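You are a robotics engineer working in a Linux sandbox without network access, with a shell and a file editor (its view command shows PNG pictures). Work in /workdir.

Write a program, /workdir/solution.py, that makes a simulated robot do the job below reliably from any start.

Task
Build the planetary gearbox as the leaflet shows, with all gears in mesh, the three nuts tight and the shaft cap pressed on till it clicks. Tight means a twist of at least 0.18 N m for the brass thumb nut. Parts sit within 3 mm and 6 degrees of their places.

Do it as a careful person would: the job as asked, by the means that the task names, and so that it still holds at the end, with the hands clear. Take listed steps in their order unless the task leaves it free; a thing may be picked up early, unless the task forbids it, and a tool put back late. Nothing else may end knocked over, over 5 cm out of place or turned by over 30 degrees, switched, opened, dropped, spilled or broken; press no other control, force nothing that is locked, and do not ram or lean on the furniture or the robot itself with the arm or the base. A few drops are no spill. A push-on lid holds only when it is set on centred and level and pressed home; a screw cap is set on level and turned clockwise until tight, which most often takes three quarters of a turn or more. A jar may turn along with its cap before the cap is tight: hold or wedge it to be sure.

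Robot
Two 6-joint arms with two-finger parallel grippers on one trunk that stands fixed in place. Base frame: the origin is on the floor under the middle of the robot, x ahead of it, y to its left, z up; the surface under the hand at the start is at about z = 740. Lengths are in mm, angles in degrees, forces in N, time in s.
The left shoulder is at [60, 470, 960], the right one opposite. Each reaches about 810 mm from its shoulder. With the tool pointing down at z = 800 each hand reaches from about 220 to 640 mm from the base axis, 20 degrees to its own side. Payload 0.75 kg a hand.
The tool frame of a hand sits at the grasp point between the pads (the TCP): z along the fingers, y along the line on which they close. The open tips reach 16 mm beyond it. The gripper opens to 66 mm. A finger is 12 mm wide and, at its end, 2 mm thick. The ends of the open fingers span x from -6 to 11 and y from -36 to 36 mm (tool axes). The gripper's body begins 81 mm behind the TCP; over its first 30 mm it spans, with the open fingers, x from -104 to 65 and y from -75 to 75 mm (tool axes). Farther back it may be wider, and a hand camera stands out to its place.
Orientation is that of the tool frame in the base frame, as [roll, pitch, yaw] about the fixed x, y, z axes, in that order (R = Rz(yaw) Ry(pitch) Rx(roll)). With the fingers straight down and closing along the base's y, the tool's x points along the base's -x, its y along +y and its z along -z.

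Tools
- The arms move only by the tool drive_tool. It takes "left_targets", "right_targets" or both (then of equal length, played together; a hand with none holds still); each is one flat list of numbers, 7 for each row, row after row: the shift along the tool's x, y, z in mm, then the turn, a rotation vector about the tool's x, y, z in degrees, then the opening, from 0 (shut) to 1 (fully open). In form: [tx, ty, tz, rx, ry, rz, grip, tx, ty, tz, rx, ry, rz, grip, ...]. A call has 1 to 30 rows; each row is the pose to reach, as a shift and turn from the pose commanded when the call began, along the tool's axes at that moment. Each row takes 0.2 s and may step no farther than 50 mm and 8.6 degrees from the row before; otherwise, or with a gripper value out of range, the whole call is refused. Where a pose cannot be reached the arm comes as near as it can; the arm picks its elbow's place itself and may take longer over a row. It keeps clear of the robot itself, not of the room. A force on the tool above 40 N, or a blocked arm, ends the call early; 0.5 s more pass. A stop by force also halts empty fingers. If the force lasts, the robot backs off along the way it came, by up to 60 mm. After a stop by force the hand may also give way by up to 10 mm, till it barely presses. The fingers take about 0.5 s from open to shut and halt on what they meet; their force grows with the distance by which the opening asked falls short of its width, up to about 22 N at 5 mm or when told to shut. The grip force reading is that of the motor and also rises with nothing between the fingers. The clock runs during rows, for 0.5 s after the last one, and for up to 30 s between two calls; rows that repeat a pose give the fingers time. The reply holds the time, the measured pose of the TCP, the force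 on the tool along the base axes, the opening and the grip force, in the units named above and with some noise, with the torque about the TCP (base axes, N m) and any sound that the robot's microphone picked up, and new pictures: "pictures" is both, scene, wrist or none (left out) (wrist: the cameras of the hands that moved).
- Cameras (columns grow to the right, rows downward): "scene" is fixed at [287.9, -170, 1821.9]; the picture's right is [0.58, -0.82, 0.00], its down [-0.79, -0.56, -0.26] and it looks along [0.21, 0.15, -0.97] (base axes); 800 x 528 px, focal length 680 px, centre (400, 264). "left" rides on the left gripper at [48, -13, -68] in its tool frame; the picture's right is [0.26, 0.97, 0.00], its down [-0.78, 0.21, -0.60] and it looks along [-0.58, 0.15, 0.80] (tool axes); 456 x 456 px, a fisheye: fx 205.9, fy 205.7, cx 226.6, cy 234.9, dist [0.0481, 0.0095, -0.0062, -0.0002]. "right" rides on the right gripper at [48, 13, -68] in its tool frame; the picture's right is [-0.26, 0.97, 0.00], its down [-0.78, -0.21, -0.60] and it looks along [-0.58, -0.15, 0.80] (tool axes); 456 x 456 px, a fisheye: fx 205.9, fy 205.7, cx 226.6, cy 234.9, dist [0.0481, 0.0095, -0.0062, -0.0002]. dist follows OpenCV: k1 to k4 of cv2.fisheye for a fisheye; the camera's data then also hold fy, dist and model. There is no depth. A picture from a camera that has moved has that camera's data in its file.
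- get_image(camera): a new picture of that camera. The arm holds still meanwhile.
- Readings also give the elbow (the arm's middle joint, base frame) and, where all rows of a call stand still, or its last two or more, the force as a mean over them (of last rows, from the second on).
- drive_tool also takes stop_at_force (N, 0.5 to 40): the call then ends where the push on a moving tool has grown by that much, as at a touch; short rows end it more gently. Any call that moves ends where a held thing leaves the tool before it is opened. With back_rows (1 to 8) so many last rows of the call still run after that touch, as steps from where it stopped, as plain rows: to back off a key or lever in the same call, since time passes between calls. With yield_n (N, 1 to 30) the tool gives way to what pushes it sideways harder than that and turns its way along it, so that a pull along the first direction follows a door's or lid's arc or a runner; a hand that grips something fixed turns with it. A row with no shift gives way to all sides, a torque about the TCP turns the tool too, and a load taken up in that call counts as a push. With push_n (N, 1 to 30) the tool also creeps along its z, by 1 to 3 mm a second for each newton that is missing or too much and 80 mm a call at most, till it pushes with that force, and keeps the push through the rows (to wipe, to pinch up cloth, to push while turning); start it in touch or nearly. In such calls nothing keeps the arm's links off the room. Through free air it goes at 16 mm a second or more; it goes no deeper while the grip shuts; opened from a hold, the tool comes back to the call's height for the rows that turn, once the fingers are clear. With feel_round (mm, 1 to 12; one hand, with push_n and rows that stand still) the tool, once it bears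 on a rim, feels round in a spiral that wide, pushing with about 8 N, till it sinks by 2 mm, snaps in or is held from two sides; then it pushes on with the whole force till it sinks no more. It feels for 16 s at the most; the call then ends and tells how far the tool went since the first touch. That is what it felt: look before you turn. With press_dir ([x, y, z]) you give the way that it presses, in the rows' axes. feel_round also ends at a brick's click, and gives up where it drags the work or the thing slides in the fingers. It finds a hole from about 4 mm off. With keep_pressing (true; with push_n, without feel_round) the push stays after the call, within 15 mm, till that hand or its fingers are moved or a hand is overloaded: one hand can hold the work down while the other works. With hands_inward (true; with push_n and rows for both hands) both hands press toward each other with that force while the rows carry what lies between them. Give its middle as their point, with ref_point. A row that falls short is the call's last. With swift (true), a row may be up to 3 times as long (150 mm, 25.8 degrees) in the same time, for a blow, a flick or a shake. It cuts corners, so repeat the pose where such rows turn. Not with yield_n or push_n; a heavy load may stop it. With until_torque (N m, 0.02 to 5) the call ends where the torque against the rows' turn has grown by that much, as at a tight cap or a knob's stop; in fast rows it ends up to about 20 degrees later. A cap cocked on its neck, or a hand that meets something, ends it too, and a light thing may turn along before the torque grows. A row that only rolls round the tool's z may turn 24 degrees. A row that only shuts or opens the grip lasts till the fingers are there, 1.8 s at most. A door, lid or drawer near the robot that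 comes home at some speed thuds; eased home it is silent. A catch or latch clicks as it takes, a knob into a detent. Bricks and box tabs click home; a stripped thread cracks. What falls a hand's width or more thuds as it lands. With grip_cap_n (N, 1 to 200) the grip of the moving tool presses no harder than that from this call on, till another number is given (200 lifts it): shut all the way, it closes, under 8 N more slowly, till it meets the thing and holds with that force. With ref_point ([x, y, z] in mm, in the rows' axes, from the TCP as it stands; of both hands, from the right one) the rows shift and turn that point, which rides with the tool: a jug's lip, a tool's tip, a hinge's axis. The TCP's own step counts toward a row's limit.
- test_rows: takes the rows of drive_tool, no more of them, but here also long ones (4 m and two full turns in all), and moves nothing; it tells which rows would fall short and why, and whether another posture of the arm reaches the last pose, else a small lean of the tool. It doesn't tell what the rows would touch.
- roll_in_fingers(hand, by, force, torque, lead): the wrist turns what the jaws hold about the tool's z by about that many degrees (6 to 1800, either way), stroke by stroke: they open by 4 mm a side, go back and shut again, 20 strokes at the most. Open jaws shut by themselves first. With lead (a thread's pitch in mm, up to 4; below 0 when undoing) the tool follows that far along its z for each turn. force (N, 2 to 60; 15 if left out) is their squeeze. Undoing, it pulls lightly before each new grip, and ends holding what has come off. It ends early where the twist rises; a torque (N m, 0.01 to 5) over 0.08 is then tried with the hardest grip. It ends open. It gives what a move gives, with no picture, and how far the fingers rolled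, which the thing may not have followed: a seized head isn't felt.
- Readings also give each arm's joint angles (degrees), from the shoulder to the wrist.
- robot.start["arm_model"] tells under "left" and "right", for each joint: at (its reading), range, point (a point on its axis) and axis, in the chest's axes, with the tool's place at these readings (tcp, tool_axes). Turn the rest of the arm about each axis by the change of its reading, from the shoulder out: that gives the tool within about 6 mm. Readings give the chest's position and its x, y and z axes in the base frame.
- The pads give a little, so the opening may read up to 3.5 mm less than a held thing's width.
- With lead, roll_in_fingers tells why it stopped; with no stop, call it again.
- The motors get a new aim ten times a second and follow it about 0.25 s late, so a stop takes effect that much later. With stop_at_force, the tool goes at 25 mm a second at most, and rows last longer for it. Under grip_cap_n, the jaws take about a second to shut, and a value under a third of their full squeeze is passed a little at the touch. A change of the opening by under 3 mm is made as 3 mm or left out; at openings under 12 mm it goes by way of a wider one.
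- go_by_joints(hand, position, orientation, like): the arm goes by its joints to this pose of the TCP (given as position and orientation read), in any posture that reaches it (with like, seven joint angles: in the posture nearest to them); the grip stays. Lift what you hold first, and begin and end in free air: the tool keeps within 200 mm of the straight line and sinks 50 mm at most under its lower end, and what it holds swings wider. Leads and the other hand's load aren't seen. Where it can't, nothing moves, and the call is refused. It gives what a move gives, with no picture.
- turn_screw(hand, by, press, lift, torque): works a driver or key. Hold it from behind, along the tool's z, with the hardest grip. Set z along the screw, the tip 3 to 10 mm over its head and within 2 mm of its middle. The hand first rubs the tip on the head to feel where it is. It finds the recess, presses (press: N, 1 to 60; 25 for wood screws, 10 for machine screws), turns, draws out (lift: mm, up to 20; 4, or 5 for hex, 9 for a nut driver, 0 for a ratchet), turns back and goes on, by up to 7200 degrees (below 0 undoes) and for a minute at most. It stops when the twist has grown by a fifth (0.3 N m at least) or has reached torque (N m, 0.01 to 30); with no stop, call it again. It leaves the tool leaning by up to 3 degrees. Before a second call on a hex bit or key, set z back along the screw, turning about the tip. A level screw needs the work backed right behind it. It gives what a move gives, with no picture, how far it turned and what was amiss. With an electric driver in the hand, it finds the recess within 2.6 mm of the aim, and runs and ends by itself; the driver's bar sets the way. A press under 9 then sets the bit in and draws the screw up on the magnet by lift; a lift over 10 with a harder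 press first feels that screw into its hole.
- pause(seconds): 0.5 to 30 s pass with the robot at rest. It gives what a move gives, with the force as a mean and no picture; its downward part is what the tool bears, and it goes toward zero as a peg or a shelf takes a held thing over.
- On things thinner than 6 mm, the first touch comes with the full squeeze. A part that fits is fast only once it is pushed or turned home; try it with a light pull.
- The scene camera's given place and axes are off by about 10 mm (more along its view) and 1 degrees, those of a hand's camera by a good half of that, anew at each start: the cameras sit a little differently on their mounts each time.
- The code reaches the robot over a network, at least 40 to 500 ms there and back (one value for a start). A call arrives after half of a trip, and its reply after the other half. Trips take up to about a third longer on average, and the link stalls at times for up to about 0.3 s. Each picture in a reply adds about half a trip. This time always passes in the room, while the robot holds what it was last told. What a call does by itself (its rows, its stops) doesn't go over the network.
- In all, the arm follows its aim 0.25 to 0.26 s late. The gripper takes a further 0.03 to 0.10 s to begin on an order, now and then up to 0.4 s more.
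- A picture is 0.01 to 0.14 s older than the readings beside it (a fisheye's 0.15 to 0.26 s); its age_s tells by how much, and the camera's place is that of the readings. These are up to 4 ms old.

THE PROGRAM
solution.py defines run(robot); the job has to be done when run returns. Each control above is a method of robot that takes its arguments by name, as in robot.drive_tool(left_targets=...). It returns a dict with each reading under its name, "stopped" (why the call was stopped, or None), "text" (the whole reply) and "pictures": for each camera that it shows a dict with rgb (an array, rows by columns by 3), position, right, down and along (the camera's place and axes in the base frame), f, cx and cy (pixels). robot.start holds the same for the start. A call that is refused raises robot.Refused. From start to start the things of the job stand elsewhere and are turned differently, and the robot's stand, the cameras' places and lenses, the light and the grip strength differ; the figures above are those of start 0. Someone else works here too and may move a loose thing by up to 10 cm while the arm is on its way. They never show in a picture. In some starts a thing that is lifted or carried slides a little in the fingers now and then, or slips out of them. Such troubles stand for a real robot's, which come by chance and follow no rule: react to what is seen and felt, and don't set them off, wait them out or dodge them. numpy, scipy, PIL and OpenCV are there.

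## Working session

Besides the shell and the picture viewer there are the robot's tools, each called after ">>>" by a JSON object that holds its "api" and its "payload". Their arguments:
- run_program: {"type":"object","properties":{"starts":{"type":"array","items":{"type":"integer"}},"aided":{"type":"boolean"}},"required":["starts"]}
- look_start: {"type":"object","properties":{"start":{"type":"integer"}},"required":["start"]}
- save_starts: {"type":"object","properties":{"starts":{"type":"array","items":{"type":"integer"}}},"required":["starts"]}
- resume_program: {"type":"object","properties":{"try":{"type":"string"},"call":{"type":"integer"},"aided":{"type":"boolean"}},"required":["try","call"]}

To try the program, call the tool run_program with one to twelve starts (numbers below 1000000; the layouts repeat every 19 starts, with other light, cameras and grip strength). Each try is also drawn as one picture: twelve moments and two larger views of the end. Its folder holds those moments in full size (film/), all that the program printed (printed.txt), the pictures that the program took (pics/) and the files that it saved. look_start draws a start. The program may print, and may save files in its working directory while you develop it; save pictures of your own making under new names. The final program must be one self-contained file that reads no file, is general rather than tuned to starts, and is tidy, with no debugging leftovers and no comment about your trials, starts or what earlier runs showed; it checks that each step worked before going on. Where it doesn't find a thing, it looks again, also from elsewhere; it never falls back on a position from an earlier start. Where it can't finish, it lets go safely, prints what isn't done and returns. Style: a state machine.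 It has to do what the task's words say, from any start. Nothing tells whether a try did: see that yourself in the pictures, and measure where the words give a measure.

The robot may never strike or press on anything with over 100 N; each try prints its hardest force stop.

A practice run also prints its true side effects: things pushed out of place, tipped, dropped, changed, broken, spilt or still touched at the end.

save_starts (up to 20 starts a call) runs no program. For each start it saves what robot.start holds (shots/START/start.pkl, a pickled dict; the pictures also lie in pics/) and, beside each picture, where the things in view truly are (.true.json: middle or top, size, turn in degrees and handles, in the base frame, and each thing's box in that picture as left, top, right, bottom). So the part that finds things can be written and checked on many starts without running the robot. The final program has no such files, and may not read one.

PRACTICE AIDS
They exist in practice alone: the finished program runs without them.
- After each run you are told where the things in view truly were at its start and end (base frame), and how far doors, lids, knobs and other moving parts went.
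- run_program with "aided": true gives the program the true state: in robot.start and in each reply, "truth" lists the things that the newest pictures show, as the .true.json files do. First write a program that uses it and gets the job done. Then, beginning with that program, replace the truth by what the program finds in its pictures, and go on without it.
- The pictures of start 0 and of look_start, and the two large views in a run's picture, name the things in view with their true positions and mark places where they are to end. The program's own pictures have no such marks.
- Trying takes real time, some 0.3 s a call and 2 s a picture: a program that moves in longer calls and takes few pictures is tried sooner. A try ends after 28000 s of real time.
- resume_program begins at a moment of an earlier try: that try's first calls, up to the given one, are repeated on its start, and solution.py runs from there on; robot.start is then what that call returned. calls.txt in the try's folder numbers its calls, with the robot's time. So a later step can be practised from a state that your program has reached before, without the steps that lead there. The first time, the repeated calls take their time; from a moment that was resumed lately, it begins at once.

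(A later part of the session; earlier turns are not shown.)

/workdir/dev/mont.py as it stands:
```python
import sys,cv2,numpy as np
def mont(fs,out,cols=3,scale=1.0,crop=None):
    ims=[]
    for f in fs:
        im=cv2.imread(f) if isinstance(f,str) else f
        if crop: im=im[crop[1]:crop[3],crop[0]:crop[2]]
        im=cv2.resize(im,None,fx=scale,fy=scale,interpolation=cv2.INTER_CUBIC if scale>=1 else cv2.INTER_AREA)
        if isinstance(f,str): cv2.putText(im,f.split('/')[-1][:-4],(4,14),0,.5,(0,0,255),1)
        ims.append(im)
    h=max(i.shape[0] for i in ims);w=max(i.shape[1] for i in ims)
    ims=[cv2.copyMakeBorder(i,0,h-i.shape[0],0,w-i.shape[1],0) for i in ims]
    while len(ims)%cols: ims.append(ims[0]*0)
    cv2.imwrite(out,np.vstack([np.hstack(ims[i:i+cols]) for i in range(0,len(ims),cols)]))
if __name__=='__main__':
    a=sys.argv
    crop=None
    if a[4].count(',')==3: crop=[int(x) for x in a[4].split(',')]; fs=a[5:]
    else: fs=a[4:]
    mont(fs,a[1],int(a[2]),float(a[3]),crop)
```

```bash
cd /workdir; cat src/e_plan.py src/f_survey.py
```

```text
# --------------------------------------------------------------------------------------
# Choosing hands, holds and places
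# --------------------------------------------------------------------------------------
TAKING_ROOM, LEAVING_ROOM = 14.0, 7.0
RELAY_COST, NO_WAY_COST = 5.0, 40.0
FIRST_TURN, STROKE_GAP = 36.0, 42.0


class Carry:
    """A way to carry a part: the hand, its hold, where the part is to go, and whether that is only a place on the way."""

    def __init__(self, hand, hold, goal, cost):
        self.hand, self.hold, self.goal, self.cost = hand, hold, goal, cost
        self.held = self.taken = inverse(hold.tool)
        self.relay = self.lifted = False


def turned_goals(frame, period):
    """All poses in which a part that looks the same after this turn fills the frame."""
    return np.array([spun(frame, angle) for angle in np.arange(0.0, 359.0, period or 4.0)])


def posture(hand, tools):
    """What these poses cost: the arm's strain, an unhandy lean, a camera below the fingers, a slanting grip."""
    lean = np.degrees(np.arccos(np.clip(-tools[..., 2, 2], -1, 1)))
    return (hand.strain(tools) + ((lean - 36) / 17) ** 2 + (2.5 * np.maximum(0.25 - tools[..., 2, 0], 0)) ** 2
            + (tools[..., 2, 1] / 0.17) ** 2)


def crowding(tool, gap, drums, floor=TABLE):
    """What it costs that the gripper comes this near to the drums and the floor."""
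    fingers, body = (apply(tool, points) for points in gripper_points(round(gap)))
    room = min(fingers[:, 2].min() - floor + 5, body[:, 2].min() - min(BOARD, floor + 4) - 2, clearance(fingers, drums),
               clearance(fingers + 10 * UP, drums) - 3, clearance(body, drums) - 4)
    return np.inf if room < 1.0 else 8.0 / room


def ways_to_take(hand, part, drums):
    """(cost, hold) for the different ways in which this hand can take a part, the best first."""
    kind, kept = part.kind, {}
    floor = min(BOARD, apply(part.frame, kind.outline)[:, 2].min())
    drums, tools = np.vstack([drums, part.drums]), part.frame @ kind.tools
    costs = posture(hand, tools) + [hold.cost for hold in kind.holds]
    sides = np.sign(hand.joints_for(tools)[:, 5])
    for index in np.argsort(costs)[:(costs < NO_WAY_COST).sum()]:
        hold = kind.holds[index]
        group = sides[index], hold.lean, hold.width, round(hold.azimuth % kind.period if kind.period else 0)
        least = kept.get(group, (np.inf,))[0]
        if costs[index] + 0.6 < least:
            cost = costs[index] + crowding(tools[index], hold.width + TAKING_ROOM, drums, floor)
            if cost < least:
                kept[group] = cost, hold
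    return sorted(kept.values(), key=lambda way: way[0])


def way_to_leave(hand, tool, width, goals, drums, side, twist=0.0, limit=NO_WAY_COST):
    """The cost and the goal at which a part is best let go, given the tool's pose in the part's frame.

    With twist, the hand must be able to turn the part on by that much.
    """
    ends = [goals @ pose(axes=about_z(angle)) @ tool for angle in {0.0, -twist}]
    sides = [np.sign(hand.joints_for(tools)[:, 5]) for tools in ends]
    costs = np.mean([posture(hand, tools) for tools in ends], 0) + 2.5 * (sides[0] != side)
    costs[sides[0] != sides[-1]] = np.inf
    best = limit, None
    for index in np.argsort(costs):
        if costs[index] + 0.3 >= best[0]:
            break
        cost = costs[index] + max(crowding(tools[index], width + LEAVING_ROOM, drums) for tools in ends)
        if cost < best[0]:
            best = cost, goals[index]
    return best


def best_carry(takings, part, goals, drums, twist=0.0, limit=NO_WAY_COST):
    """The best way to bring a part to one of the goals, or None. takings holds each hand's ways to take it."""
    best = None
    for hand, ways in takings.items():
        for cost, hold in ways:
            if cost >= limit:
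                break
            side = np.sign(hand.joints_for(part.frame @ hold.tool)[5])
            rest, goal = way_to_leave(hand, hold.tool, hold.width, goals, drums, side, twist, limit - cost)
            if goal is not None:
                best, limit = Carry(hand, hold, goal, cost + rest), cost + rest
    return best


def resting_poses(part, spot):
    """Poses in which a part can be laid down at a spot, each with all the poses that look like it."""
    kind = part.kind
    upright = [pose(spot + kind.depth * UP, about_z(angle)) for angle in np.arange(0.0, max(kind.period, 1), 30.0)]
    poses = [turned_goals(frame, kind.period if kind.period > 60 else 0) for frame in upright]
    if lean_of(part.frame) > 55:
        poses += [[pose(spot + kind.radius * UP, about_z(angle) @ part.frame[:3, :3]) @ pose(kind.depth / 2 * UP)]
                  for angle in np.arange(0.0, 360.0, 30.0)]
    return [np.array(frames) for frames in poses]


def plan_carry(hands, part, goals, drums, twist, rests):
    """The best way to bring a part to a goal, or to a resting pose from which the rest of the way is easier."""
    takings = {hand: ways_to_take(hand, part, drums) for hand in hands}
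    best = best_carry(takings, part, goals, drums, twist)
    least = min([ways[0][0] for ways in takings.values() if ways], default=np.inf) + RELAY_COST + 3
    for frames in rests:
        limit = best.cost if best else 2 * NO_WAY_COST
        if limit < least:
            break
        first = best_carry(takings, part, frames, drums, limit=min(NO_WAY_COST, limit - RELAY_COST - 2))
        if first:
            resting = Part(part.kind, frames[0])
            second = best_carry({hand: ways_to_take(hand, resting, drums) for hand in hands}, resting, goals, drums, twist)
            first.cost += RELAY_COST + (second.cost if second else NO_WAY_COST + length(resting.place) / 20)
            if first.cost < limit:
                best, first.relay = first, True
    return best


def nut_tool(top, azimuth, lean):
    return pose(top) @ Hold(-6.5 * UP, azimuth, lean, 0.0).tool


def plan_strokes(hand, top, drums):
    """(cost, lean, first azimuth, last azimuth) of the best clockwise swing of this hand about a nut."""
    best = np.inf, None, None, None
    azimuths = hand.bearing_to(top) + np.arange(110.0, -111.0, -2.0)
    for lean in LEANS:
        tools = np.array([nut_tool(top, azimuth, lean) for azimuth in azimuths])
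        costs = posture(hand, tools)
        for index in np.flatnonzero(np.isfinite(costs)):
            costs[index] += crowding(tools[index], STROKE_GAP + 4, drums)
        costs[np.flatnonzero(abs(np.diff(hand.joints_for(tools)[:, 5])) > 90)] = np.inf
        for count in (24, 20, 16, 12):
            worst = np.lib.stride_tricks.sliding_window_view(costs, count).max(1) + 200 / count
            if worst.min() < best[0]:
                best = worst.min(), lean, azimuths[worst.argmin()], azimuths[worst.argmin() + count - 1]
    return best


def gripper_hull(tool, gap):
    fingers, body = gripper_points(round(gap))
    camera = [(x, y, -62) for x in (35, 65) for y in (-30, 0, 30)]
    return apply(tool, np.vstack([fingers[::5], camera, body, body - 35 * UP, body * (0.5, 0.5, 1) - 80 * UP]))


def plan_touch(hand, spots, drums, others=NO_LOAD):
    """(cost, tool) for pressing with shut fingers on the handiest of these spots, away from the other gripper's points."""
    tools = np.array([pose(spot - axes @ CORNER, axes) for spot in spots for swing in (-55, -35, -18, 18, 35, 55) for lean in LEANS[:-1]
                      for axes in [tool_axes(hand.bearing_to(spot) + swing, lean)]])
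    costs, best = hand.strain(tools) + ((1 + tools[:, 2, 2]) / 0.2) ** 2, (np.inf, None)
    for index in np.argsort(costs):
        if costs[index] + 0.3 >= best[0]:
            break
        apart = cdist(gripper_hull(tools[index], 3), others).min(initial=200.0)
        cost = costs[index] + crowding(tools[index], 3, drums) + (60 / (apart - 22) if apart > 24 else np.inf)
        if cost < best[0]:
            best = cost, tools[index]
    return best


# --------------------------------------------------------------------------------------
# Finding loose parts by their colours, and measuring them by their edges
# --------------------------------------------------------------------------------------
class Look:
    """The inner and outer radius of a part's top face, and the run of tints that it takes on, with their spread."""

    def __init__(self, inner, outer, spread, *tints):
        self.inner, self.outer, self.spread = inner, outer, spread
        self.tints = np.float32(np.vstack([np.linspace(first, second, 5) for first, second in zip(tints, tints[1:])]))

    def likeness(self, tints):
        flat = tints.reshape(-1, 3).T
        apart = ((self.tints ** 2).sum(1)[:, None] - 2 * self.tints @ flat).min(0) + (flat ** 2).sum(0)
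        return np.exp(-apart / self.spread ** 2).reshape(tints.shape[:-1])


LOOKS = {COVER: Look(9, 17, 0.13, (-0.11, 0.24, 0.01), (-0.11, 0.25, 0.14)),
         RING: Look(54, 63, 0.3, (0.65, 0.2, -0.2), (1.1, 0.2, -0.27)),
         CRANK: Look(7, 13, 0.35, (-0.8, -0.42, 0.06), (-1.5, -0.52, -0.05)),
         SUN: Look(8, 17, 0.22, (0.05, -0.78, 0.03), (0.07, -1.25, 0.0)),
         PLANET: Look(6, 17, 0.3, (-0.6, 0.24, 0.06), (-1.35, 0.25, 0.0)),
         BEARING: Look(5.5, 10, 0.16, (-0.2, 0.47, -0.03), (-0.37, 0.72, -0.15)),
         CAP: Look(0, 8.0, 0.12, (0.27, -0.03, 0.02), (0.48, -0.55, -0.07), (0.48, -0.3, -0.2), (0.36, -0.2, -0.06)),
         NUT: Look(4.5, 12, 0.13, (0.1, -0.55, -0.08), (0.0, -0.35, 0.07), (-0.12, -0.12, 0.16), (-0.13, 0.22, 0.19)),
         DOWEL: Look(0, 3.5, 0.11, (-0.09, 0.21, -0.08), (-0.11, 0.26, 0.14))}
WORKTOP = Look(0, 0, 0.17, (0.0, 0.0, -0.25), (0.0, 0.0, 0.0), (0.07, -0.05, 0.08), (0.0, 0.03, 0.12))
SEARCH_STEP = 2.0


def mean_in(image, inner, outer):
    """At each point of a search grid, the mean between two radii."""
    apart = np.linalg.norm(level_grid(ORIGIN, SEARCH_STEP * np.ceil(outer / SEARCH_STEP), SEARCH_STEP), axis=-1)
    kernel = np.float32((apart >= inner) & (apart <= outer))
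    return cv2.filter2D(image, -1, kernel / kernel.sum(), borderType=cv2.BORDER_CONSTANT)


def room_on(grid, drums):
    """How far each point of a search grid is from the nearest drum."""
    clear = np.ones(grid.shape[:2], np.uint8)
    for x, y, _, radius in drums:
        middle = np.round(((x, y) - grid[0, 0, :2]) / SEARCH_STEP)
        cv2.circle(clear, (int(middle[0]), int(middle[1])), round(radius / SEARCH_STEP), 0, -1)
    return SEARCH_STEP * np.minimum(cv2.distanceTransform(clear, cv2.DIST_L2, 5), 200)


def views_of(grid, shots):
    """For each picture that shows some of a level grid: the picture, that window of the grid, its pixels and their weights."""
    for shot in shots:
        window = tuple(slice(*np.searchsorted(line, (middle - 300, middle + 300)))
                       for line, middle in ((grid[:, 0, 1], shot.eye[1]), (grid[0, :, 0], shot.eye[0])))
        if grid[window].size:
            pixels = shot.pixels(grid[window])
            nearness = np.exp(-(np.linalg.norm(grid[window] - shot.eye, axis=-1) / 240) ** 3)
            yield shot, window, pixels, np.float32(nearness * (sample(shot.free, pixels) > 3))


def sight(kind, shots, middle, reach, taken):
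    """(score, rough frame) of what looks like this kind of part and lies clear of the taken drums, the best first."""
    look = LOOKS[kind]
    grid = level_grid(np.r_[middle[:2], BOARD + kind.depth], reach, SEARCH_STEP)
    total, weights = np.zeros(grid.shape[:2]), np.full(grid.shape[:2], 0.08)
    room = room_on(grid, taken)
    for shot, window, pixels, nearness in views_of(grid, shots):
        seen, tints = np.float32(nearness > 0), sample(shot.tint, pixels)
        likeness = look.likeness(tints)
        strange = np.maximum(1.5 * likeness, (1 - WORKTOP.likeness(tints)) * (room[window] > 0))
        face, face_seen = (mean_in(image, look.inner, look.outer) for image in (likeness * seen, seen))
        around, around_seen = (mean_in(image, look.outer + 7, look.outer + 13) for image in (strange * seen, seen))
        score = face / (face_seen + 0.05) * np.clip(1 - around / (around_seen + 0.05), 0, 1)
        weight = face_seen ** 3 * cv2.dilate(nearness, np.ones((5, 5)))
        total[window] += weight * (score + cv2.dilate(score, np.ones((5, 5)))) / 2
        weights[window] += weight
    score = cv2.GaussianBlur(total / weights, (0, 0), 1.0) * ((room > min(look.outer, 6)) | (kind is RING))
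    found = []
    while len(found) < 8 and score.max() > 0.12:
        place = grid[np.unravel_index(score.argmax(), score.shape)]
        share, frame = rough_frame(kind, shots, place)
        found.append((score.max() * share, frame))
        score[np.linalg.norm(grid - place, axis=-1) < 2 * look.outer + 6] = 0
    return sorted(found, key=lambda pair: -pair[0])


def rough_frame(kind, shots, place):
    """A level frame at the place, turned so that the part's arms lie on its colour, and the share of them that does."""
    if kind.period < 60:
        return 1.0, pose(place)
    bulk = np.array(kind.shape.bulk)
    arms = bulk[(bulk[:, 2] == 0) & bulk[:, :2].any(1), :3]
    frames = [pose(place, about_z(angle)) for angle in np.arange(0.0, kind.period, 3.0)]
    points = np.array([apply(frame, arms) for frame in frames])
    weights = np.array([shot.sees(points) / length(shot.eye - place) ** 4 for shot in shots]) + 1e-16
    likeness = [LOOKS[kind].likeness(sample(shot.tint, shot.pixels(points))) for shot in shots]
    shares = ndimage.gaussian_filter1d(np.average(likeness, 0, weights).mean(1), 2.0, mode="wrap")
    return shares.max(), frames[shares.argmax()]


def roughness(shots, grid):
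    """At each point of a search grid on the board, how much the pictures show there besides bare worktop."""
    total, weights = np.full(grid.shape[:2], 0.05), np.full(grid.shape[:2], 0.05)
    for shot, window, pixels, nearness in views_of(grid, shots):
        soft = cv2.GaussianBlur(shot.tint, (0, 0), 0.9) * np.float32((2.0, 2.0, 3.3))
        lines = np.linalg.norm(soft - cv2.GaussianBlur(soft, (0, 0), 2.2), axis=-1) / 0.035
        rough = np.maximum(sample(lines, pixels), 2 - 3 * WORKTOP.likeness(sample(shot.tint, pixels)))
        weight = cv2.erode(nearness, np.ones((5, 5))) ** 2
        total[window] += weight * mean_in(np.clip(rough, 0, 2), 0, 5)
        weights[window] += weight
    return total / weights


RESTING_TILTS = {PLANET: (16,), RING: (7,), BEARING: (18,), NUT: (18, 36), CAP: (28, 90)}


def best_fit(shots, kind, starts, others, tilt=5.0, reaches=(6, 4, 3, 2, 1.5)):
    """The fit from these starting poses that matches the most edges."""
    spread = (0.01, 0.01, 5, 4, 4, 4) if kind is DOWEL else (tilt, tilt, 5, 4, 4, 4)
    return max((fit_shape(shots, kind.shape, frame, spread, reaches, others) for frame in starts), key=lambda fit: fit.count)


def tooth_phases(kind, frame):
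    return [spun(frame, angle) for angle in (np.arange(3) * kind.period / 3 if 0 < kind.period < 60 else [0.0])]


def measure(kind, shots, rough, others):
    """A loose part's pose from close views, the last of them from above, however it is tilted."""
    ray = (shots[-1].eye - rough[:3, 3]) / (shots[-1].eye - rough[:3, 3])[2]
    fit = best_fit(shots, kind, [frame for rise in (-7, 0, 6) for frame in tooth_phases(kind, shifted(rough, rise * ray))], others)
    if fit.share < 0.8 and kind in RESTING_TILTS:
        starts = [frame for tilt in RESTING_TILTS[kind] for axis in toward(np.arange(0.0, 360.0, 60 if tilt < 30 else 30))
                  for rise in (-6, 1) for frame in tooth_phases(kind, pose(
                      rough[:3, 3] + (rise - kind.depth / 3) * ray, turn(tilt * axis) @ rough[:3, :3]) @ pose(kind.depth / 3 * UP))]
        fit = max(fit, best_fit(shots, kind, starts, others), key=lambda fit: fit.count)
    fit = best_fit(shots, kind, tooth_phases(kind, fit.frame), others, reaches=(3, 2, 1.5))
    level = fit_shape(shots, kind.shape, levelled(fit.frame), (0.01, 0.01, 5, 4, 4, 4), (3, 2, 1.5), others)
    return level if lean_of(fit.frame) < 140 / kind.radius and level.count > 0.8 * fit.count else fit
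```

```bash
cd /workdir; cat src/g_work.py src/h_skills.py; cat dev/harness.py dev/off.py dev/stop.py nt.sh
```

```text
# --------------------------------------------------------------------------------------
# Calibration: each arm learns its true geometry from its own fingers and from the base
# --------------------------------------------------------------------------------------
CALIBRATION_VIEWS = ((40, 130, 20, 40), (150, 110, 15, 50), (30, 110, 55, 45), (110, 190, 60, 20), (60, 95, 15, 30), (0, 80, 25, 42))


def calibrate(hand, attempt):
    """Tie the hand to the frame of the base as it stands; raise Trouble if that fails."""
    hand.shoulder, hand.offsets, hand.mount, hand.sightings = hand.given_shoulder, np.zeros(6), hand.given_mount, []
    shots = []
    for gap in (66, 33, 10):
        hand.opening = gap
        spot = np.array([470, hand.sign * (60 + 2.5 * gap), 0]) + 70 * min(attempt, 1) * toward(140.0 * attempt)
        shots.append(hand.move(hand.view_pose(spot, 960), pace=45, look=True))
    hand.fingers = fit_mount(shots, hand.given_mount)
    hand.mount, hand.opening = hand.fingers.frame, FULL_GAP
    found = [(fit, shot) for shot in shots for fit in [find_base(hand.locate(shot), DISC_LEVEL)] if fit]
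    note(hand.side, 'mount', twist_between(hand.given_mount, hand.mount), hand.fingers.share, [(f.count, round(f.share, 2)) for f, _ in found])  # dev
    if not found or hand.fingers.share < 0.4:
        raise Trouble(f"the {hand.side} camera does not see the base and its own fingers")
    fit, shot = max(found, key=lambda pair: pair[0].count)
    to_work = inverse(pose(np.r_[fit.frame[:2, 3], DISC_LEVEL], about_z(yaw_of(fit.frame))))
    hand.shoulder, fit.frame = to_work @ hand.shoulder, to_work @ fit.frame
    miss = hand.learn(hand.locate(shot), fit)
    for back, height, swing, lean in CALIBRATION_VIEWS:
        place = -back * toward(hand.bearing_to(ORIGIN) - hand.sign * swing)
        shot = hand.move(hand.view_pose(place, height, swing, lean), pace=45, look=True)
        fit = fit_shape([shot], BASE_SHAPE, np.eye(4), (3, 3, 3, 15, 15, 15), (14, 10, 7, 4, 2.5, 1.5, 1.5))
        if fit.share < 0.6:
            shot = hand.shot()
            fit = find_base(shot, 0.0)
        if fit:
            miss = hand.learn(shot, fit)
            note('   ', twist_between(np.eye(4), fit.frame), fit.share, fit.count, miss)  # dev
        if miss > 6:
            break
    note('offsets', hand.offsets, 'shoulder', twist_between(np.eye(4), hand.shoulder))  # dev
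    if miss > 6 or len(hand.sightings) < 6:
        raise Trouble(f"the {hand.side} camera's views of the base do not agree")


# --------------------------------------------------------------------------------------
# What is known of the worktop: the base, the parts and the free places
# --------------------------------------------------------------------------------------
SURVEY_SPOTS = ((-40, 60), (-170, 60), (-170, 230), (-150, 400), (-30, 420), (-40, 240), (80, 400), (80, 230), (70, 70))


class Work:
    def __init__(self):
        self.base, self.parts = np.eye(4), []
        self.middle = self.bare = None
        self.pegs = self.decoys = NO_DRUMS

    @property
    def grid(self):
        return level_grid(self.middle, 540, SEARCH_STEP)

    def drums(self, but=None):
        return np.vstack([placed_bulk(BASE_SHAPE, self.base)] + [part.drums for part in self.parts if part is not but])

    def taken(self, but):
        """The drums in which a part need not be looked for. The disc is among them unless the part may lie on it."""
        on_disc = length((but.place - self.base[:3, 3])[:2]) < DISC_RADIUS + 40
        return np.vstack([self.drums(but)[int(on_disc):], self.decoys])

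    def solids(self, but=None):
        return placed_solids(BASE_SHAPE, self.base) + [solid for part in self.parts if part is not but
                                                       for solid in placed_solids(part.kind.shape, part.frame)]

    def seated(self, kind):
        return [part for part in self.parts if part.kind is kind and part.seat]

    def loose(self, kind):
        return [part for part in self.parts if part.kind is kind and not part.seat]

    def take_stock(self, shots):
        """Find all parts that are not yet seated, the pegs beside them and the bare patches."""
        self.parts = [part for part in self.parts if part.seat]
        for kind in LOOKS:
            missing = sum(seat.kind is kind for seat in SEATS) - len(self.seated(kind))
            if missing:
                found = sight(kind, shots, self.base[:3, 3], 540, np.vstack([self.drums(), self.decoys]))
                self.parts += [Part(kind, frame) for _, frame in found[:missing]]
                note(kind.name, *['%.2f@%d,%d' % (score, *frame[:2, 3]) for score, frame in found[:missing + 1]])  # dev
        self.middle = np.r_[self.base[:2, 3], BOARD]
        rough = roughness(shots, self.grid)
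        self.bare = rough < max(0.66, 1.6 * np.median(rough[rough < 0.9]))
        room = room_on(self.grid, self.drums())
        pegs = self.grid[::2, ::2][((ndimage.distance_transform_edt(~self.bare) * SEARCH_STEP > 6.5) & (room > 7) & (room < 45))[::2, ::2]]
        self.pegs = np.c_[pegs[:, :2], np.tile((2.0, 2.0), (len(pegs), 1))]

    def rests(self, part, hands):
        """Poses in which the part can be laid down on a bare patch, those that suit both arms first."""
        grid = self.grid
        room = np.float32(np.minimum(ndimage.distance_transform_edt(self.bare) * SEARCH_STEP + 3, room_on(grid, self.drums(part))))
        spots, spot_room = grid[::5, ::5].reshape(-1, 3), room[::5, ::5].ravel()
        reach = np.max([np.linalg.norm(spots - hand.shoulder[:3, 3], axis=1) for hand in hands], 0)
        merit = np.minimum(spot_room, 45) - np.maximum(reach, 640) / 3 - np.linalg.norm(spots - self.base[:3, 3], axis=1) / 8
        merit[(spot_room < min(part.kind.radius, 20) + 8) | (np.linalg.norm(spots - self.base[:3, 3], axis=1) > 230)] = -np.inf
        for _ in range(14):
            if np.isfinite(merit.max()):
                spot = spots[merit.argmax()]
                merit[np.linalg.norm(spots - spot, axis=1) < 45] = -np.inf
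                for frames in resting_poses(part, spot):
                    drums = Part(part.kind, frames[0]).drums
                    if (sample(room, (drums[:, :2] - grid[0, 0, :2]) / SEARCH_STEP) > drums[:, 3] + 6).all():
                        yield frames

    def seat_frames(self, seat):
        """Where a part meets its seat as things stand now, and where it comes to rest; both at the height of rest."""
        rest = self.base @ pose(seat.place + seat.top * UP)
        pins = [part for part in self.parts if part.seat and part.kind in (DOWEL, SUN) and length(part.seat.place - seat.place) < 1]
        if seat.kind is PLANET:
            sun = self.seated(SUN)[0]
            rest = pose(rest[:3, 3], about_z(2 * heading(pins[0].place - sun.place) - yaw_of(sun.frame) + 190))
        elif seat.kind is RING:
            sides = np.array([heading(planet.place - rest[:3, 3]) for planet in self.seated(PLANET)])
            phases = sides + (wrap(np.array([yaw_of(planet.frame) for planet in self.seated(PLANET)]) - sides, 20) + 10) / 3
            rest = pose(rest[:3, 3], about_z(np.angle(np.exp(54j * np.radians(phases)).sum(), deg=True) / 54))
        elif seat.kind is COVER:
            rest = spun(rest, 60)
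        on_pin = pins and seat.kind not in (RING, COVER)
        return pose(np.r_[pins[0].place[:2], rest[2, 3]], rest[:3, :3]) if on_pin else rest, rest

    def goals(self, seat):
        """All poses in which a part may be let go at its seat."""
        frame = raised(self.seat_frames(seat)[1], seat.free + 2 * (seat.kind in (BEARING, PLANET)))
        return turned_goals(frame, 10 if seat.kind is CRANK else seat.kind.period)

    def move_base(self, frame):
        for part in self.parts:
            if part.seat:
                part.frame = frame @ inverse(self.base) @ part.frame
        self.base = frame

    def anchor(self, shot, but=None, reaches=(10, 7, 4, 2.5, 1.5, 1.5)):
        """Refit the base, with all that sits on it, to a picture; return whether it was seen."""
        covers = [cover for cover in self.seated(COVER) if cover is not but]
        shape = base_shape(True, range(len(self.seated(DOWEL)), 3), not self.seated(SUN), not self.seated(RING), not covers)
        for cover in covers:
            shape.join(COVER.shape, inverse(self.base) @ cover.frame)
        level = pose(np.r_[self.base[:2, 3], 0], about_z(yaw_of(self.base)))
        fit = fit_shape([shot], shape, self.base, (0.3, 0.3, 2, 3, 3, 2), reaches, self.solids(), level)
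        shot.marks.append((shape, fit.frame, self.solids()))  # dev
        note('  base', twist_between(np.eye(4), fit.frame), fit.share, fit.count)  # dev
        if fit.share > 0.4 and fit.count > 40:
            self.move_base(fit.frame)
        return fit.share > 0.4 and fit.count > 40

    def follow(self, shots):
        """Refit the seated dowels and gears, which lean and turn a little in their seats."""
        for part in self.parts:
            if part.seat and part.kind in ((SUN,) if self.seated(COVER) else (DOWEL, SUN, PLANET)):
                others = self.solids(part)
                fit = max((fit_shape(shots, part.kind.shape, frame, (0.01, 0.01, 4, 1.5, 1.5, 0.01), others=others)
                           for frame in tooth_phases(part.kind, part.frame)), key=lambda fit: fit.count)
                note('  seated', part.kind.name, twist_between(part.frame, fit.frame)[2:5], fit.share, fit.count)  # dev
                if fit.share > 0.4 and fit.count > 15:
                    part.frame = fit.frame
                shots[-1].marks.append((part.kind.shape, part.frame, others))  # dev


# --------------------------------------------------------------------------------------
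# Handwork: feeling a part into its seat, and running a nut down
# --------------------------------------------------------------------------------------
NUT_SEATED, NUT_TORQUE, THREAD_PITCH = 57.4, 0.18, 1.0


def feel_in(hand, foot, mouth, bottom, seat):
    """Ease the foot of a held part down through the mouth to the bottom, stirring it where it sticks.

    Return how far above the bottom the foot stays.
    """
    owed, stalls, waits, lowest = -hand.idle, 0, 5, np.inf
    log = []  # dev
    for _ in range(60):
        here = apply(hand.tool, foot)
        rise = here[2] - bottom[2]
        miss = (bottom + (mouth - bottom) * np.clip((rise - seat.rim + 8) / 5, 0, 1) - here)[:2]
        if rise < lowest - 1:
            lowest, stalls = rise, 0
        near, astray = rise < seat.rim + 1.2, length(miss) > 0.5
        log.append('%.1f(%.1f %.1f)' % (rise, *miss))  # dev
        if rise <= seat.free or owed > 14 or stalls >= (2 if rise < seat.free + 1.5 else 5):
            break
        if rise > seat.rim + 2.8:
            down = float(np.clip((rise - seat.rim - 2) / 2, 1.3, 4))
            hand.glide(foot, np.r_[0.5 * miss, -down])
        elif rise > seat.rim + 0.3 and astray and waits:
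            down, waits = 0.0, waits - 1
            hand.glide(foot, np.r_[0.5 * miss, 0], 0.6 * (-1) ** waits)
        elif owed < 2.8 or not near:
            down = 1.6 if rise > seat.rim - 2 else float(np.clip(rise - seat.free + 0.4, 1.3, 2.6))
            hand.glide(foot, np.r_[0.5 * astray * miss, -down])
        else:
            down, stalls = 0.8 * bool(stalls), stalls + 1
            hand.jiggle(foot, np.r_[0.8 * miss, -down if down else 1.0], 0.8 + 0.35 * stalls, seat.roll, 100.0 * stalls)
            log.append('J')  # dev
        sunk = here[2] - apply(hand.tool, foot)[2]
        owed = still_owed(owed, down, sunk)
        if not near and rise - sunk < seat.rim + 1.2:
            owed = min(owed, 1.0)
    note('  lowered to %.1f owed %.1f:' % (rise, owed), *log[3:])  # dev
    return rise


def touch(hand, tool, drums):
    """Bring the shut fingers down on what lies at the corner of this pose."""
    hand.opening = 3.0
    hand.travel(raised(tool, 30), drums)
    hand.move(raised(tool, 12), pace=12)
    above = hand.settle(CORNER, apply(tool, CORNER) + 2 * UP, 6.0)
    note('  touched', above, hand.lift)  # dev
    if abs(above) > 5:
        raise Trouble("the fingers do not rest where they should")


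class Strokes:
    """Swings of a hand about a nut. The arm's errors at both ends of the swing are learned and made up for."""

    def __init__(self, hand, top, lean, first, last):
        self.hand, self.top, self.lean, self.first, self.last = hand, top, lean, first, last
        self.start_bias, self.drift, self.idle_drift = np.zeros(3), np.zeros(3), np.zeros(3)

    def tools(self, count=5):
        return [shifted(nut_tool(self.top, self.first + share * (self.last - self.first), self.lean), self.start_bias + share * self.drift)
                for share in np.linspace(0, 1, count)]

    def error(self, azimuth):
        return apply(self.hand.tool, CORNER) - apply(nut_tool(self.top, azimuth, self.lean), CORNER)

    def rehearse(self):
        """Swing with open fingers till both ends are met well; return whether they are."""
        for _ in range(8):
            self.hand.sweep(self.tools(), STROKE_GAP + 2)
            at_end = self.error(self.last)
            self.drift = self.idle_drift = self.drift - 0.7 * at_end
            self.hand.sweep(self.tools()[::-1], STROKE_GAP + 2)
            at_start = self.error(self.first)
            self.start_bias, self.drift = self.start_bias - 0.8 * at_start, self.drift + 0.8 * at_start
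            note('  dry', at_start, at_end, self.start_bias, self.drift)  # dev
            if max(length(at_start), length(at_end)) < 2:
                break
        self.idle_drift = self.drift
        return max(length(at_start), length(at_end)) < 3.5

    def turn(self, rows=4, look=False, **options):
        """Grip, turn, open and swing back. Return the twist at the end of the turn and, with look, a picture."""
        at_start = self.error(self.first)
        self.hand.sweep(self.tools(rows + 1), 0.0, **options)
        at_end, twist, gap = self.error(self.last), self.hand.twist, self.hand.gap
        self.start_bias = self.start_bias - 0.4 * at_start
        self.drift = np.clip(self.drift - 0.2 * (at_end - at_start), self.idle_drift - 2, self.idle_drift + 2)
        note('  stroke', at_start.round(1), at_end.round(1), gap, twist, self.hand.partner.lift)  # dev
        shot = self.hand.sweep(self.tools()[::-1], STROKE_GAP - 3, look)
        if gap < 20:
            raise Trouble("the fingers missed the nut")
        return twist, shot


# ---------------- development harness ----------------
import gzip, pickle, os, time, traceback
np.set_printoptions(precision=2, suppress=True, linewidth=200)
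LOG = []
NOTES = []


def note(*a):
    NOTES.append('%4d ' % Spy.calls + ' '.join(str(np.round(x, 2)) if isinstance(x, (float, np.ndarray, np.floating)) else str(x) for x in a))


class Spy:
    calls = 0
    truth = None

    def __init__(self, robot):
        self.robot = robot
        self.start = robot.start
        self.Refused = robot.Refused
        Spy.truth = robot.start.get('truth')

    def __getattr__(self, name):
        if name.startswith('__'):
        def call(**k):
            r = getattr(self.robot, name)(**k)
            Spy.calls += 1
            if r.get('truth'):
                Spy.truth = r['truth']
            LOG.append(dict(kind='call', n=Spy.calls, name=name, k=k, r={a: b for a, b in r.items() if a != 'pictures'}))
            return r
        return call


_shot = Hand.shot


def settle_entry(e):
    e['marks'] = [apply(m[1], edges_in_view(e['shot'], *m)[:, :3]).astype(np.float32) if isinstance(m, tuple) else m for m in e['marks']]
    del e['shot']


def _logged(self, reply=None):
    s = _shot(self, reply)
    s.n = Spy.calls
    LOG.append(dict(kind='shot', n=Spy.calls, side=self.side, jpg=cv2.imencode('.jpg', s.rgb.astype(np.uint8), [cv2.IMWRITE_JPEG_QUALITY, 97, cv2.IMWRITE_JPEG_SAMPLING_FACTOR, cv2.IMWRITE_JPEG_SAMPLING_FACTOR_444])[1], joints=s.joints, gap=s.gap,
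                    camera=s.camera, mount=s.mount, truth=Spy.truth, marks=[], shot=s))
    s.marks = LOG[-1]['marks']
    for e in [e for e in LOG if 'shot' in e][:-24]:
        settle_entry(e)
    return s


Hand.shot = _logged


def checkpoint(name, state):
    hands = [h for h in (state.values() if isinstance(state, dict) else vars(state).values()) if isinstance(h, Hand)]
    for h in (state.get('hands', []) if isinstance(state, dict) else getattr(state, 'hands', [])):
        hands.append(h)

    class P(pickle.Pickler):
        def persistent_id(self, o):
            if isinstance(o, Spy):
                return 'robot'
            if isinstance(o, Lens):
                return 'lens'
            if isinstance(o, Seat):
                return 'seat %d' % SEATS.index(o)
            if isinstance(o, Kind):
                return 'class ' + [k for k, v in globals().items() if v is o][0]
            if isinstance(o, type) and o.__name__ in globals() and globals()[o.__name__] is o and o.__module__ == __name__:
                return 'class ' + o.__name__
    with gzip.open(f'cp_{name}.pkl', 'wb', 1) as f:
        P(f).dump((Spy.calls, state))


def restore(path, robot):
    lens = Lens(pickle.load(open('/workdir/shots/0/start.pkl', 'rb'))['pictures']['left'])

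    class U(pickle.Unpickler):
        def persistent_load(self, i):
            return robot if i == 'robot' else lens if i == 'lens' else SEATS[int(i[5:])] if i.startswith('seat') else globals()[i[6:]]
    Spy.calls, state = U((gzip.open if open(path, 'rb').read(2) == b'\x1f\x8b' else open)(path, 'rb')).load()
    return state


def truths(name):
    th = Spy.truth['things'] if isinstance(Spy.truth, dict) else Spy.truth
    return [t for t in th if name in t['name']]


STOP_AT = 99
MAX_SETBACKS = 99
_print = print


def print(*a):
    note('PRINT', *a)


class Enough(Exception):
    pass


def dev_hook(job, state):
    name = state.__name__
    if name in ('choose', 'tighten', 'press_cap', 'search', 'finish', 'survey', 'hover', 'check', 'locate'):
        checkpoint(f'{Spy.calls}_{name}', job)
        flush()
    if name == 'choose' and job.step >= STOP_AT or job.setbacks > MAX_SETBACKS:
        checkpoint(f'{Spy.calls}_end_{name}', job)
        raise Enough()


def flush():
    open('notes.txt', 'w').write('\n'.join(NOTES) + '\n')


def main(robot):
    job = Job(robot)
    job.run(job.calibrate)


def run(robot):
    t0 = time.time()
    try:
        main(Spy(robot))
    except Enough:
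        pass
    except Exception:
        NOTES.append(traceback.format_exc())
        _print(traceback.format_exc()[-600:])
    for e in LOG:
        if 'shot' in e:
            settle_entry(e)
    pickle.dump(LOG, open('log.pkl', 'wb'))
    open('notes.txt', 'w').write('\n'.join(NOTES) + '\n')
    _print([l for l in NOTES if '==' in l][-1:], sum('!!' in l for l in NOTES), 'setbacks', 'calls', Spy.calls, 'real', round(time.time() - t0), 'cpu', round(time.process_time()))
import sys,pickle,time,glob,os
sys.path.insert(0,'/workdir/dev')
for f in sorted(glob.glob('/workdir/src/[a-z]_*.py'))+['/workdir/dev/harness.py']: exec(compile(open(f).read(),f,'exec'))
exec(open('/workdir/dev/lib.py').read().split("'exec'))\n",1)[1])
exec(open('/workdir/dev/sv.py').read().split("\n",1)[1])
def rundir(run): return glob.glob('/workdir/runs/%03d_start%s'%(int(run.split(':')[0]),run.split(':')[1]))[0]
def cps(run): return sorted(glob.glob(rundir(run)+'/cp_*'),key=lambda f:int(f.split('cp_')[1].split('_')[0]))
def cp(run,n): return restore(glob.glob(rundir(run)+'/cp_%s*'%(n if isinstance(n,str) else '%d_'%n))[0],None)
def flushnotes():
    print('\n'.join(NOTES)); NOTES.clear()
MAX_SETBACKS = 3
#!/bin/bash
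# nt.sh RUN START [width]
grep -v -e ' base ' -e seated -e 'in hand' -e ' near ' -e ' level ' /workdir/runs/$(printf %03d $1)_start$2/notes.txt | cut -c1-${3:-300}
```

```bash
cd /workdir; grep -n -A200 '== tighten' runs/048_start19/notes.txt | head -70 | cut -c1-220; ls runs/048_start19 | grep cp_ | tr '\n' ' '
```

```text
452: 586 == tighten 13 left t 998.3
453- 586   strokes left 12.88 37 46.0 [ -37.   45.   73.  -13.   28. -152.] holder [-50. -55.  -0.] [33. 54. 72. 56. 50. 76.]
454- 587   nut [37.39 66.85 64.55] 0.97 91
455- 594   touched 1.44 4.9
456- 596   nut [37.27 66.81 64.71] 0.79 74
457- 602   dry [-0.36 -1.82 -0.56] [ 0.76 -0.46  3.88] [0.29 1.45 0.45] [-0.82 -1.13 -3.17]
458- 604   dry [ 0.53  1.5  -0.38] [1.2  0.44 0.66] [-0.14  0.25  0.75] [-1.23 -0.23 -3.93]
459- 605   stroke [ 0.5  1.5 -0.4] [-0.5  1.3  0.4] 24.4 0.09 17.8
460- 607   stroke [-0.7 -1.8  0.2] [-2.6  0.  -0.3] 24.5 0.11 21.0
461- 609   stroke [-0.9 -1.2  1. ] [-3.6 -0.7  0.4] 24.2 0.09 18.3
462- 611   stroke [-0.4 -0.2 -0.6] [-5.  -1.4 -0.5] 24.2 0.08 18.1
463- 612   nut [34.91 68.73 64.54] 0.13 12
464- 612 PRINT nut: it is not seen on its stud
465- 612 !! it is not seen on its stud
466- 612 == recover 13 left t 1038.3
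467: 615 == tighten 13 left t 1042.2
468- 615   strokes left 12.88 37 46.0 [ -37.   45.   73.  -13.   28. -152.] holder [-50. -55.  -0.] [33. 54. 72. 56. 50. 76.]
469- 617   nut [31.79 69.64 63.97] 0.43 40
470- 624   touched 1.66 5.0
471- 626   nut [31.45 70.09 63.63] 0.93 87
472- 631   dry [-1.19 -1.69 -2.81] [0.46 0.38 1.38] [0.95 1.35 2.25] [-1.28 -1.62 -3.22]
473- 633   dry [-0.02  0.02 -0.6 ] [ 0.01 -0.78  0.27] [0.97 1.33 2.72] [-1.3  -1.05 -3.88]
474- 634   stroke [-0.   0.  -0.6] [-1.1  1.4 -0.4] 24.6 0.05 16.2
475- 636   stroke [-1.2 -0.9  0.4] [-2.2  0.1  0.2] 24.5 0.04 17.3
476- 638   stroke [ 0.8  0.1 -0.4] [-3.9 -1.  -0.6] 24.4 0.05 13.9
477- 640   stroke [-0.7 -0.6  0.4] [-5.  -2.   0.3] 24.2 0.1 18.2
478- 641   nut [29.61 70.98 63.65] 0.15 14
479- 641 PRINT nut: it is not seen on its stud
480- 641 !! it is not seen on its stud
481- 641 == recover 13 left t 1083.4
482: 644 == tighten 13 left t 1087.3
483- 644   strokes left 12.85 33 46.0 [ -38.   45.   71.   -6.   33. -160.] holder [-50. -55.  -0.] [33. 54. 72. 56. 50. 76.]
484- 646   nut [28.21 70.78 63.65] 0.14 13
485- 646 PRINT nut: it is not seen on its stud
486- 646 !! it is not seen on its stud
487- 646 == recover 13 left t 1094.0
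488: 648 == tighten 13 left t 1096.1
489- 648   strokes left 12.85 33 46.0 [ -38.   45.   71.   -6.   33. -160.] holder [-50. -55.  -0.] [33. 54. 72. 56. 50. 76.]
490- 649   nut [25.97 72.77 63.4 ] 0.97 91
491- 656   touched 1.42 5.4
492- 658   nut [25.72 72.17 63.1 ] 0.94 88
493- 663   dry [-1.76 -1.24 -2.35] [-0.49  1.02  2.3 ] [1.41 0.99 1.88] [-1.07 -1.71 -3.49]
494- 665   dry [-0.51 -0.81 -0.22] [-0.09 -0.46  0.65] [1.81 1.64 2.06] [-1.41 -2.03 -4.12]
495- 666   stroke [-0.5 -0.8 -0.2] [-0.9  0.5 -0.2] 24.5 0.04 16.4
496- 668   stroke [-0.   0.8 -0.1] [-2.   0.2 -0.1] 24.5 0.01 17.1
497- 670   stroke [-0.2  0.  -1. ] [-3.  -0.6 -1.3] 24.4 0.09 17.8
498- 672   stroke [0.9 0.1 0.2] [-4.  -1.6  0.4] 24.2 0.12 19.2
499- 673   nut [20.85 74.33 63.13] 0.71 67
500- 674   stroke [ 6.  -0.1  0.1] [-1.9 -2.8  0. ] 24.2 0.06 18.8
501- 676   stroke [-3.3  0.2 -0.2] [-3.4  1.9 -0.5] 24.4 0.05 18.9
502- 678   stroke [-1.   1.6 -0. ] [-4.  -0.1 -0.5] 24.4 0.03 18.0
503- 680   stroke [-1.3 -0.7  0.1] [-5.2 -1.6 -0.3] 24.2 0.04 15.9
504- 681   nut [19.67 74.93 63.05] 0.11 10
505- 681 PRINT nut: it is not seen on its stud
506- 681 !! it is not seen on its stud
507- 681 == recover 13 left t 1149.3
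cp_110_check.pkl cp_113_choose.pkl cp_113_locate.pkl cp_127_hover.pkl cp_158_check.pkl cp_161_choose.pkl cp_161_locate.pkl cp_172_hover.pkl cp_185_check.pkl cp_188_choose.pkl cp_188_locate.pkl cp_200_hover.pkl cp_217_check.pkl cp_220_choose.pkl cp_220_locate.pkl cp_22_survey.pkl cp_231_hover.pkl cp_256_check.pkl cp_259_choose.pkl cp_259_locate.pkl cp_277_hover.pkl cp_294_check.pkl cp_297_choose.pkl cp_297_locate.pkl cp_316_hover.pkl cp_336_check.pkl cp_339_choose.pkl cp_339_locate.pkl cp_352_hover.pkl cp_367_check.pkl cp_370_choose.pkl cp_370_locate.pkl cp_383_hover.pkl cp_405_check.pkl cp_408_choose.pkl cp_408_locate.pkl cp_41_choose.pkl cp_41_locate.pkl cp_421_hover.pkl cp_438_check.pkl cp_441_choose.pkl cp_441_locate.pkl cp_458_hover.pkl cp_494_check.pkl cp_497_choose.pkl cp_497_locate.pkl cp_511_hover.pkl cp_546_check.pkl cp_549_choose.pkl cp_549_locate.pkl cp_560_hover.pkl cp_56_hover.pkl cp_583_check.pkl cp_586_tighten.pkl cp_615_tighten.pkl cp_644_tighten.pkl cp_648_tighten.pkl cp_681_end_recover.pkl cp_72_check.pkl cp_75_choose.pkl cp_75_locate.pkl cp_86_hover.pkl 
```

```bash
cd /workdir; cat dev/show.py; cat dev/lib.py | head -80; cat dev/sv.py | head -40
```

```text
# show.py run:start cols scale crop(0=full) n1 n2 n3-n4 ...
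from lib import *
a=sys.argv; L=[e for e in load(a[1]) if e['kind']=='shot']; ims=[]
for t in a[5:]:
    lo,hi=(map(int,t.split('-')) if '-' in t else (int(t),int(t)))
    for e in L:
        if lo<=e['n']<=hi:
            s=as_shot(e); h=int(a[4])
            ims.append(draw(s,[] if os.environ.get('RAW') else e['marks'],float(a[3]),(apply(s.tool,[3,0,10.]),h) if h else None,text=e['n']))
mont(ims,'/workdir/v/a.png',int(a[2]),1)
import sys,pickle,time,glob,os
sys.path.insert(0,'/workdir/dev')
for f in sorted(glob.glob('/workdir/src/[a-y]_*.py')): exec(compile(open(f).read(),f,'exec'))
from mont import mont
np.set_printoptions(precision=2,suppress=True,linewidth=200)
def rpy(o): return Rotation.from_euler('xyz',o,degrees=True).as_matrix()
def campose(p): return pose(p['position'],Rotation.from_matrix(np.array([p[k] for k in ('right','down','along')]).T).as_matrix())
SHO={'left':np.array([60,470,960.]),'right':np.array([60,-470,960.])}
def old_shots(run,side):
    L=pickle.load(open(run+'/log.pkl','rb'))
    E=[e for e in L if e['kind']=='pic' and e['side']==side and e['cam']==side]
    C=[inverse(pose(e['r'][side+'_position'],rpy(e['r'][side+'_orientation'])))@campose(e['pic']) for e in E]
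    M=pose(np.mean([c[:3,3] for c in C],0),Rotation.from_matrix([c[:3,:3] for c in C]).mean().as_matrix())
    lens=Lens(E[0]['pic']); S=[]
    for e in E:
        s=Shot(e['pic']['rgb'],lens,backward(shifted(campose(e['pic'])@inverse(M),-SHO[side])),e['r'][side+'_finger_gap']); s.read=campose(e['pic'])@inverse(M); s.e=e; S.append(s)
    return S,M
def draw(shot,items=(),scale=2,crop=None,gam=.65,mask=False,text=''):
    """items: list of point arrays (world) or (shape,frame)"""
    im=(255*(np.clip(shot.rgb[...,::-1],0,255)/255)**gam).astype(np.uint8)
    if mask: im[(shot.free>0)&(shot.free<1.5)]=(255,0,255)
    x0,y0,x1,y1=(0,0,456,456)
    if crop is not None:
        c=shot.pixels(np.array(crop[0],float)).round().astype(int); h=crop[1]; c=np.clip(c,h,456-h); x0,y0,x1,y1=c[0]-h,c[1]-h,c[0]+h,c[1]+h
    im=cv2.resize(im[y0:y1,x0:x1],None,fx=scale,fy=scale,interpolation=cv2.INTER_CUBIC)
    cols=[(0,0,255),(0,255,0),(255,0,255),(0,255,255),(255,255,0)]
    for k,it in enumerate(items):
        P=apply(it[1],edges_in_view(shot,*it)[:,:3]) if isinstance(it,tuple) else np.atleast_2d(it)
        for u in shot.pixels(P):
            p=((u-(x0,y0)+.5)*scale-.5); cv2.circle(im,(int(p[0]*8),int(p[1]*8)),7,cols[k%5],-1,cv2.LINE_AA,3)
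    cv2.putText(im,str(text),(4,14),0,.5,(0,255,255),1)
    return im
_lens=[]
def load(run):
    if not os.path.isdir(run): run=glob.glob(f'/workdir/runs/{run}')[0] if '_start' in run else glob.glob('/workdir/runs/%03d_start%s'%(int(run.split(':')[0]),run.split(':')[1]))[0]
    L=pickle.load(open(run+'/log.pkl','rb'))
    if not _lens: _lens.append(Lens(pickle.load(open('/workdir/shots/0/start.pkl','rb'))['pictures']['left']))
    return L
def as_shot(e):
    s=Shot(cv2.imdecode(e['jpg'],1),_lens[0],e['joints'],e['gap']); s.locate(e['camera'],e['mount']); s.n=e['n']; s.e=e; s.side=e['side']; s.marks=[]; return s
def shots_of(run,lo=0,hi=1e9): return [as_shot(e) for e in load(run) if e['kind']=='shot' and lo<=e['n']<=hi]

def ortho(shot,frame,reach,step,gam=.8,shape=None):
    G=level_grid(np.zeros(3),reach,step); px=shot.pixels(apply(frame,G)).astype(np.float32)
    im=(255*(np.clip(cv2.remap(shot.rgb,px,None,cv2.INTER_CUBIC),0,255)[...,::-1]/255)**gam).astype(np.uint8).copy()
    if shape is not None:
        P=edges_in_view(shot,shape,frame)[:,:3]; e=apply(inverse(frame),shot.eye); P=e+(P-e)*(e[2]/(e[2]-P[:,2:]))
        for p in (P[:,:2]+reach)/step: cv2.circle(im,(int(p[0]*8),int(p[1]*8)),8,(0,0,0) if im[int(np.clip(p[1],0,len(im)-1)),int(np.clip(p[0],0,len(im)-1)),2]>200 else (0,0,255),-1,cv2.LINE_AA,3)
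    return im[::-1].copy()
def groups(build):
    ids=[]; old=Shape.add
    def add(self,places,*a,**k):
        ids.extend([sys._getframe(1).f_code.co_name[0]+str(round(float(np.linalg.norm(places-places.mean(0),axis=1).mean()),1))+'@%d'%np.hypot(*places.mean(0)[:2])]*len(places)); return old(self,places,*a,**k)
    Shape.add=add; sh=build(); Shape.add=old; return sh,ids
def residuals(shots,build,frames):
    sh,ids=groups(build); out={}
    for s,F in zip(shots,frames):
        eye=apply(inverse(F),s.eye); P=sh.points.copy(); P[:,2]-=(((eye-P[:,:3])*P[:,6:9]).sum(1)>0)*P[:,9]
        ok=s.sees(apply(F,P[:,:3]),3.5)&~hidden_by(sh.solids,eye,P[:,:3]); rows,m,w=edge_equations(s,P[ok],inverse(s.camera)@F,3)
        mm=m/np.maximum((rows[:,3:]*P[ok,6:9]).sum(1),.1)
        for i,a,b in zip(np.array(ids)[ok],mm,w):
            if b>.2: out.setdefault(str(i),[]).append(a)
    return {k:'%.2f/%.2f'%(np.median(v),np.median(abs(v-np.median(v)))) for k,v in out.items()}
from lib import *
RUNS=['46:%d'%k for k in (19,17,1,5,6,27,30,35,15)]
def survey_shots(run):
    return [as_shot(e) for e in load(run) if e['kind']=='shot' and e.get('tag')=='survey']
def all_truth(run):
    T={}
    for e in load(run):
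        t=e.get('truth') if e['kind']!='call' else e['r'].get('truth')
        if t:
            for th in (t['things'] if isinstance(t,dict) else t): T[(th['name'],)+tuple(np.round(th['centre']))]=th
    return list(T.values())
OFF={1:(50,0),4:(50,0),5:(0,100),7:(0,100),11:(0,100),14:(0,100),16:(0,100),6:(50,-50)}
def origin(run): return np.array([525,10,758.])+np.r_[OFF.get(int(run.split(':')[1])%19,(0,0)),0]
NAMES={'dowel':DOWEL,'planet':PLANET,'bearing':BEARING,'sun':SUN,'ring gear':RING,'cover':COVER,'crank':CRANK,'nut':NUT,'cap':CAP}
def true_parts(run):
    O=origin(run); out=[]
    for t in all_truth(run):
        k=[v for n,v in NAMES.items() if n in t['name']]
        if not k: continue
        k=k[0]; top=np.array(t['centre'],float)-O
        top[2]+={DOWEL:15,PLANET:7,BEARING:3.5,SUN:-9,RING:7,COVER:5,CRANK:-8.5,NUT:7,CAP:7.5}[k]
        if k is COVER: top[0]+=19
        if k is CRANK: top-=16.5*toward(t['yaw'])
        out.append((k,top,t['tilt']))
    return out
```

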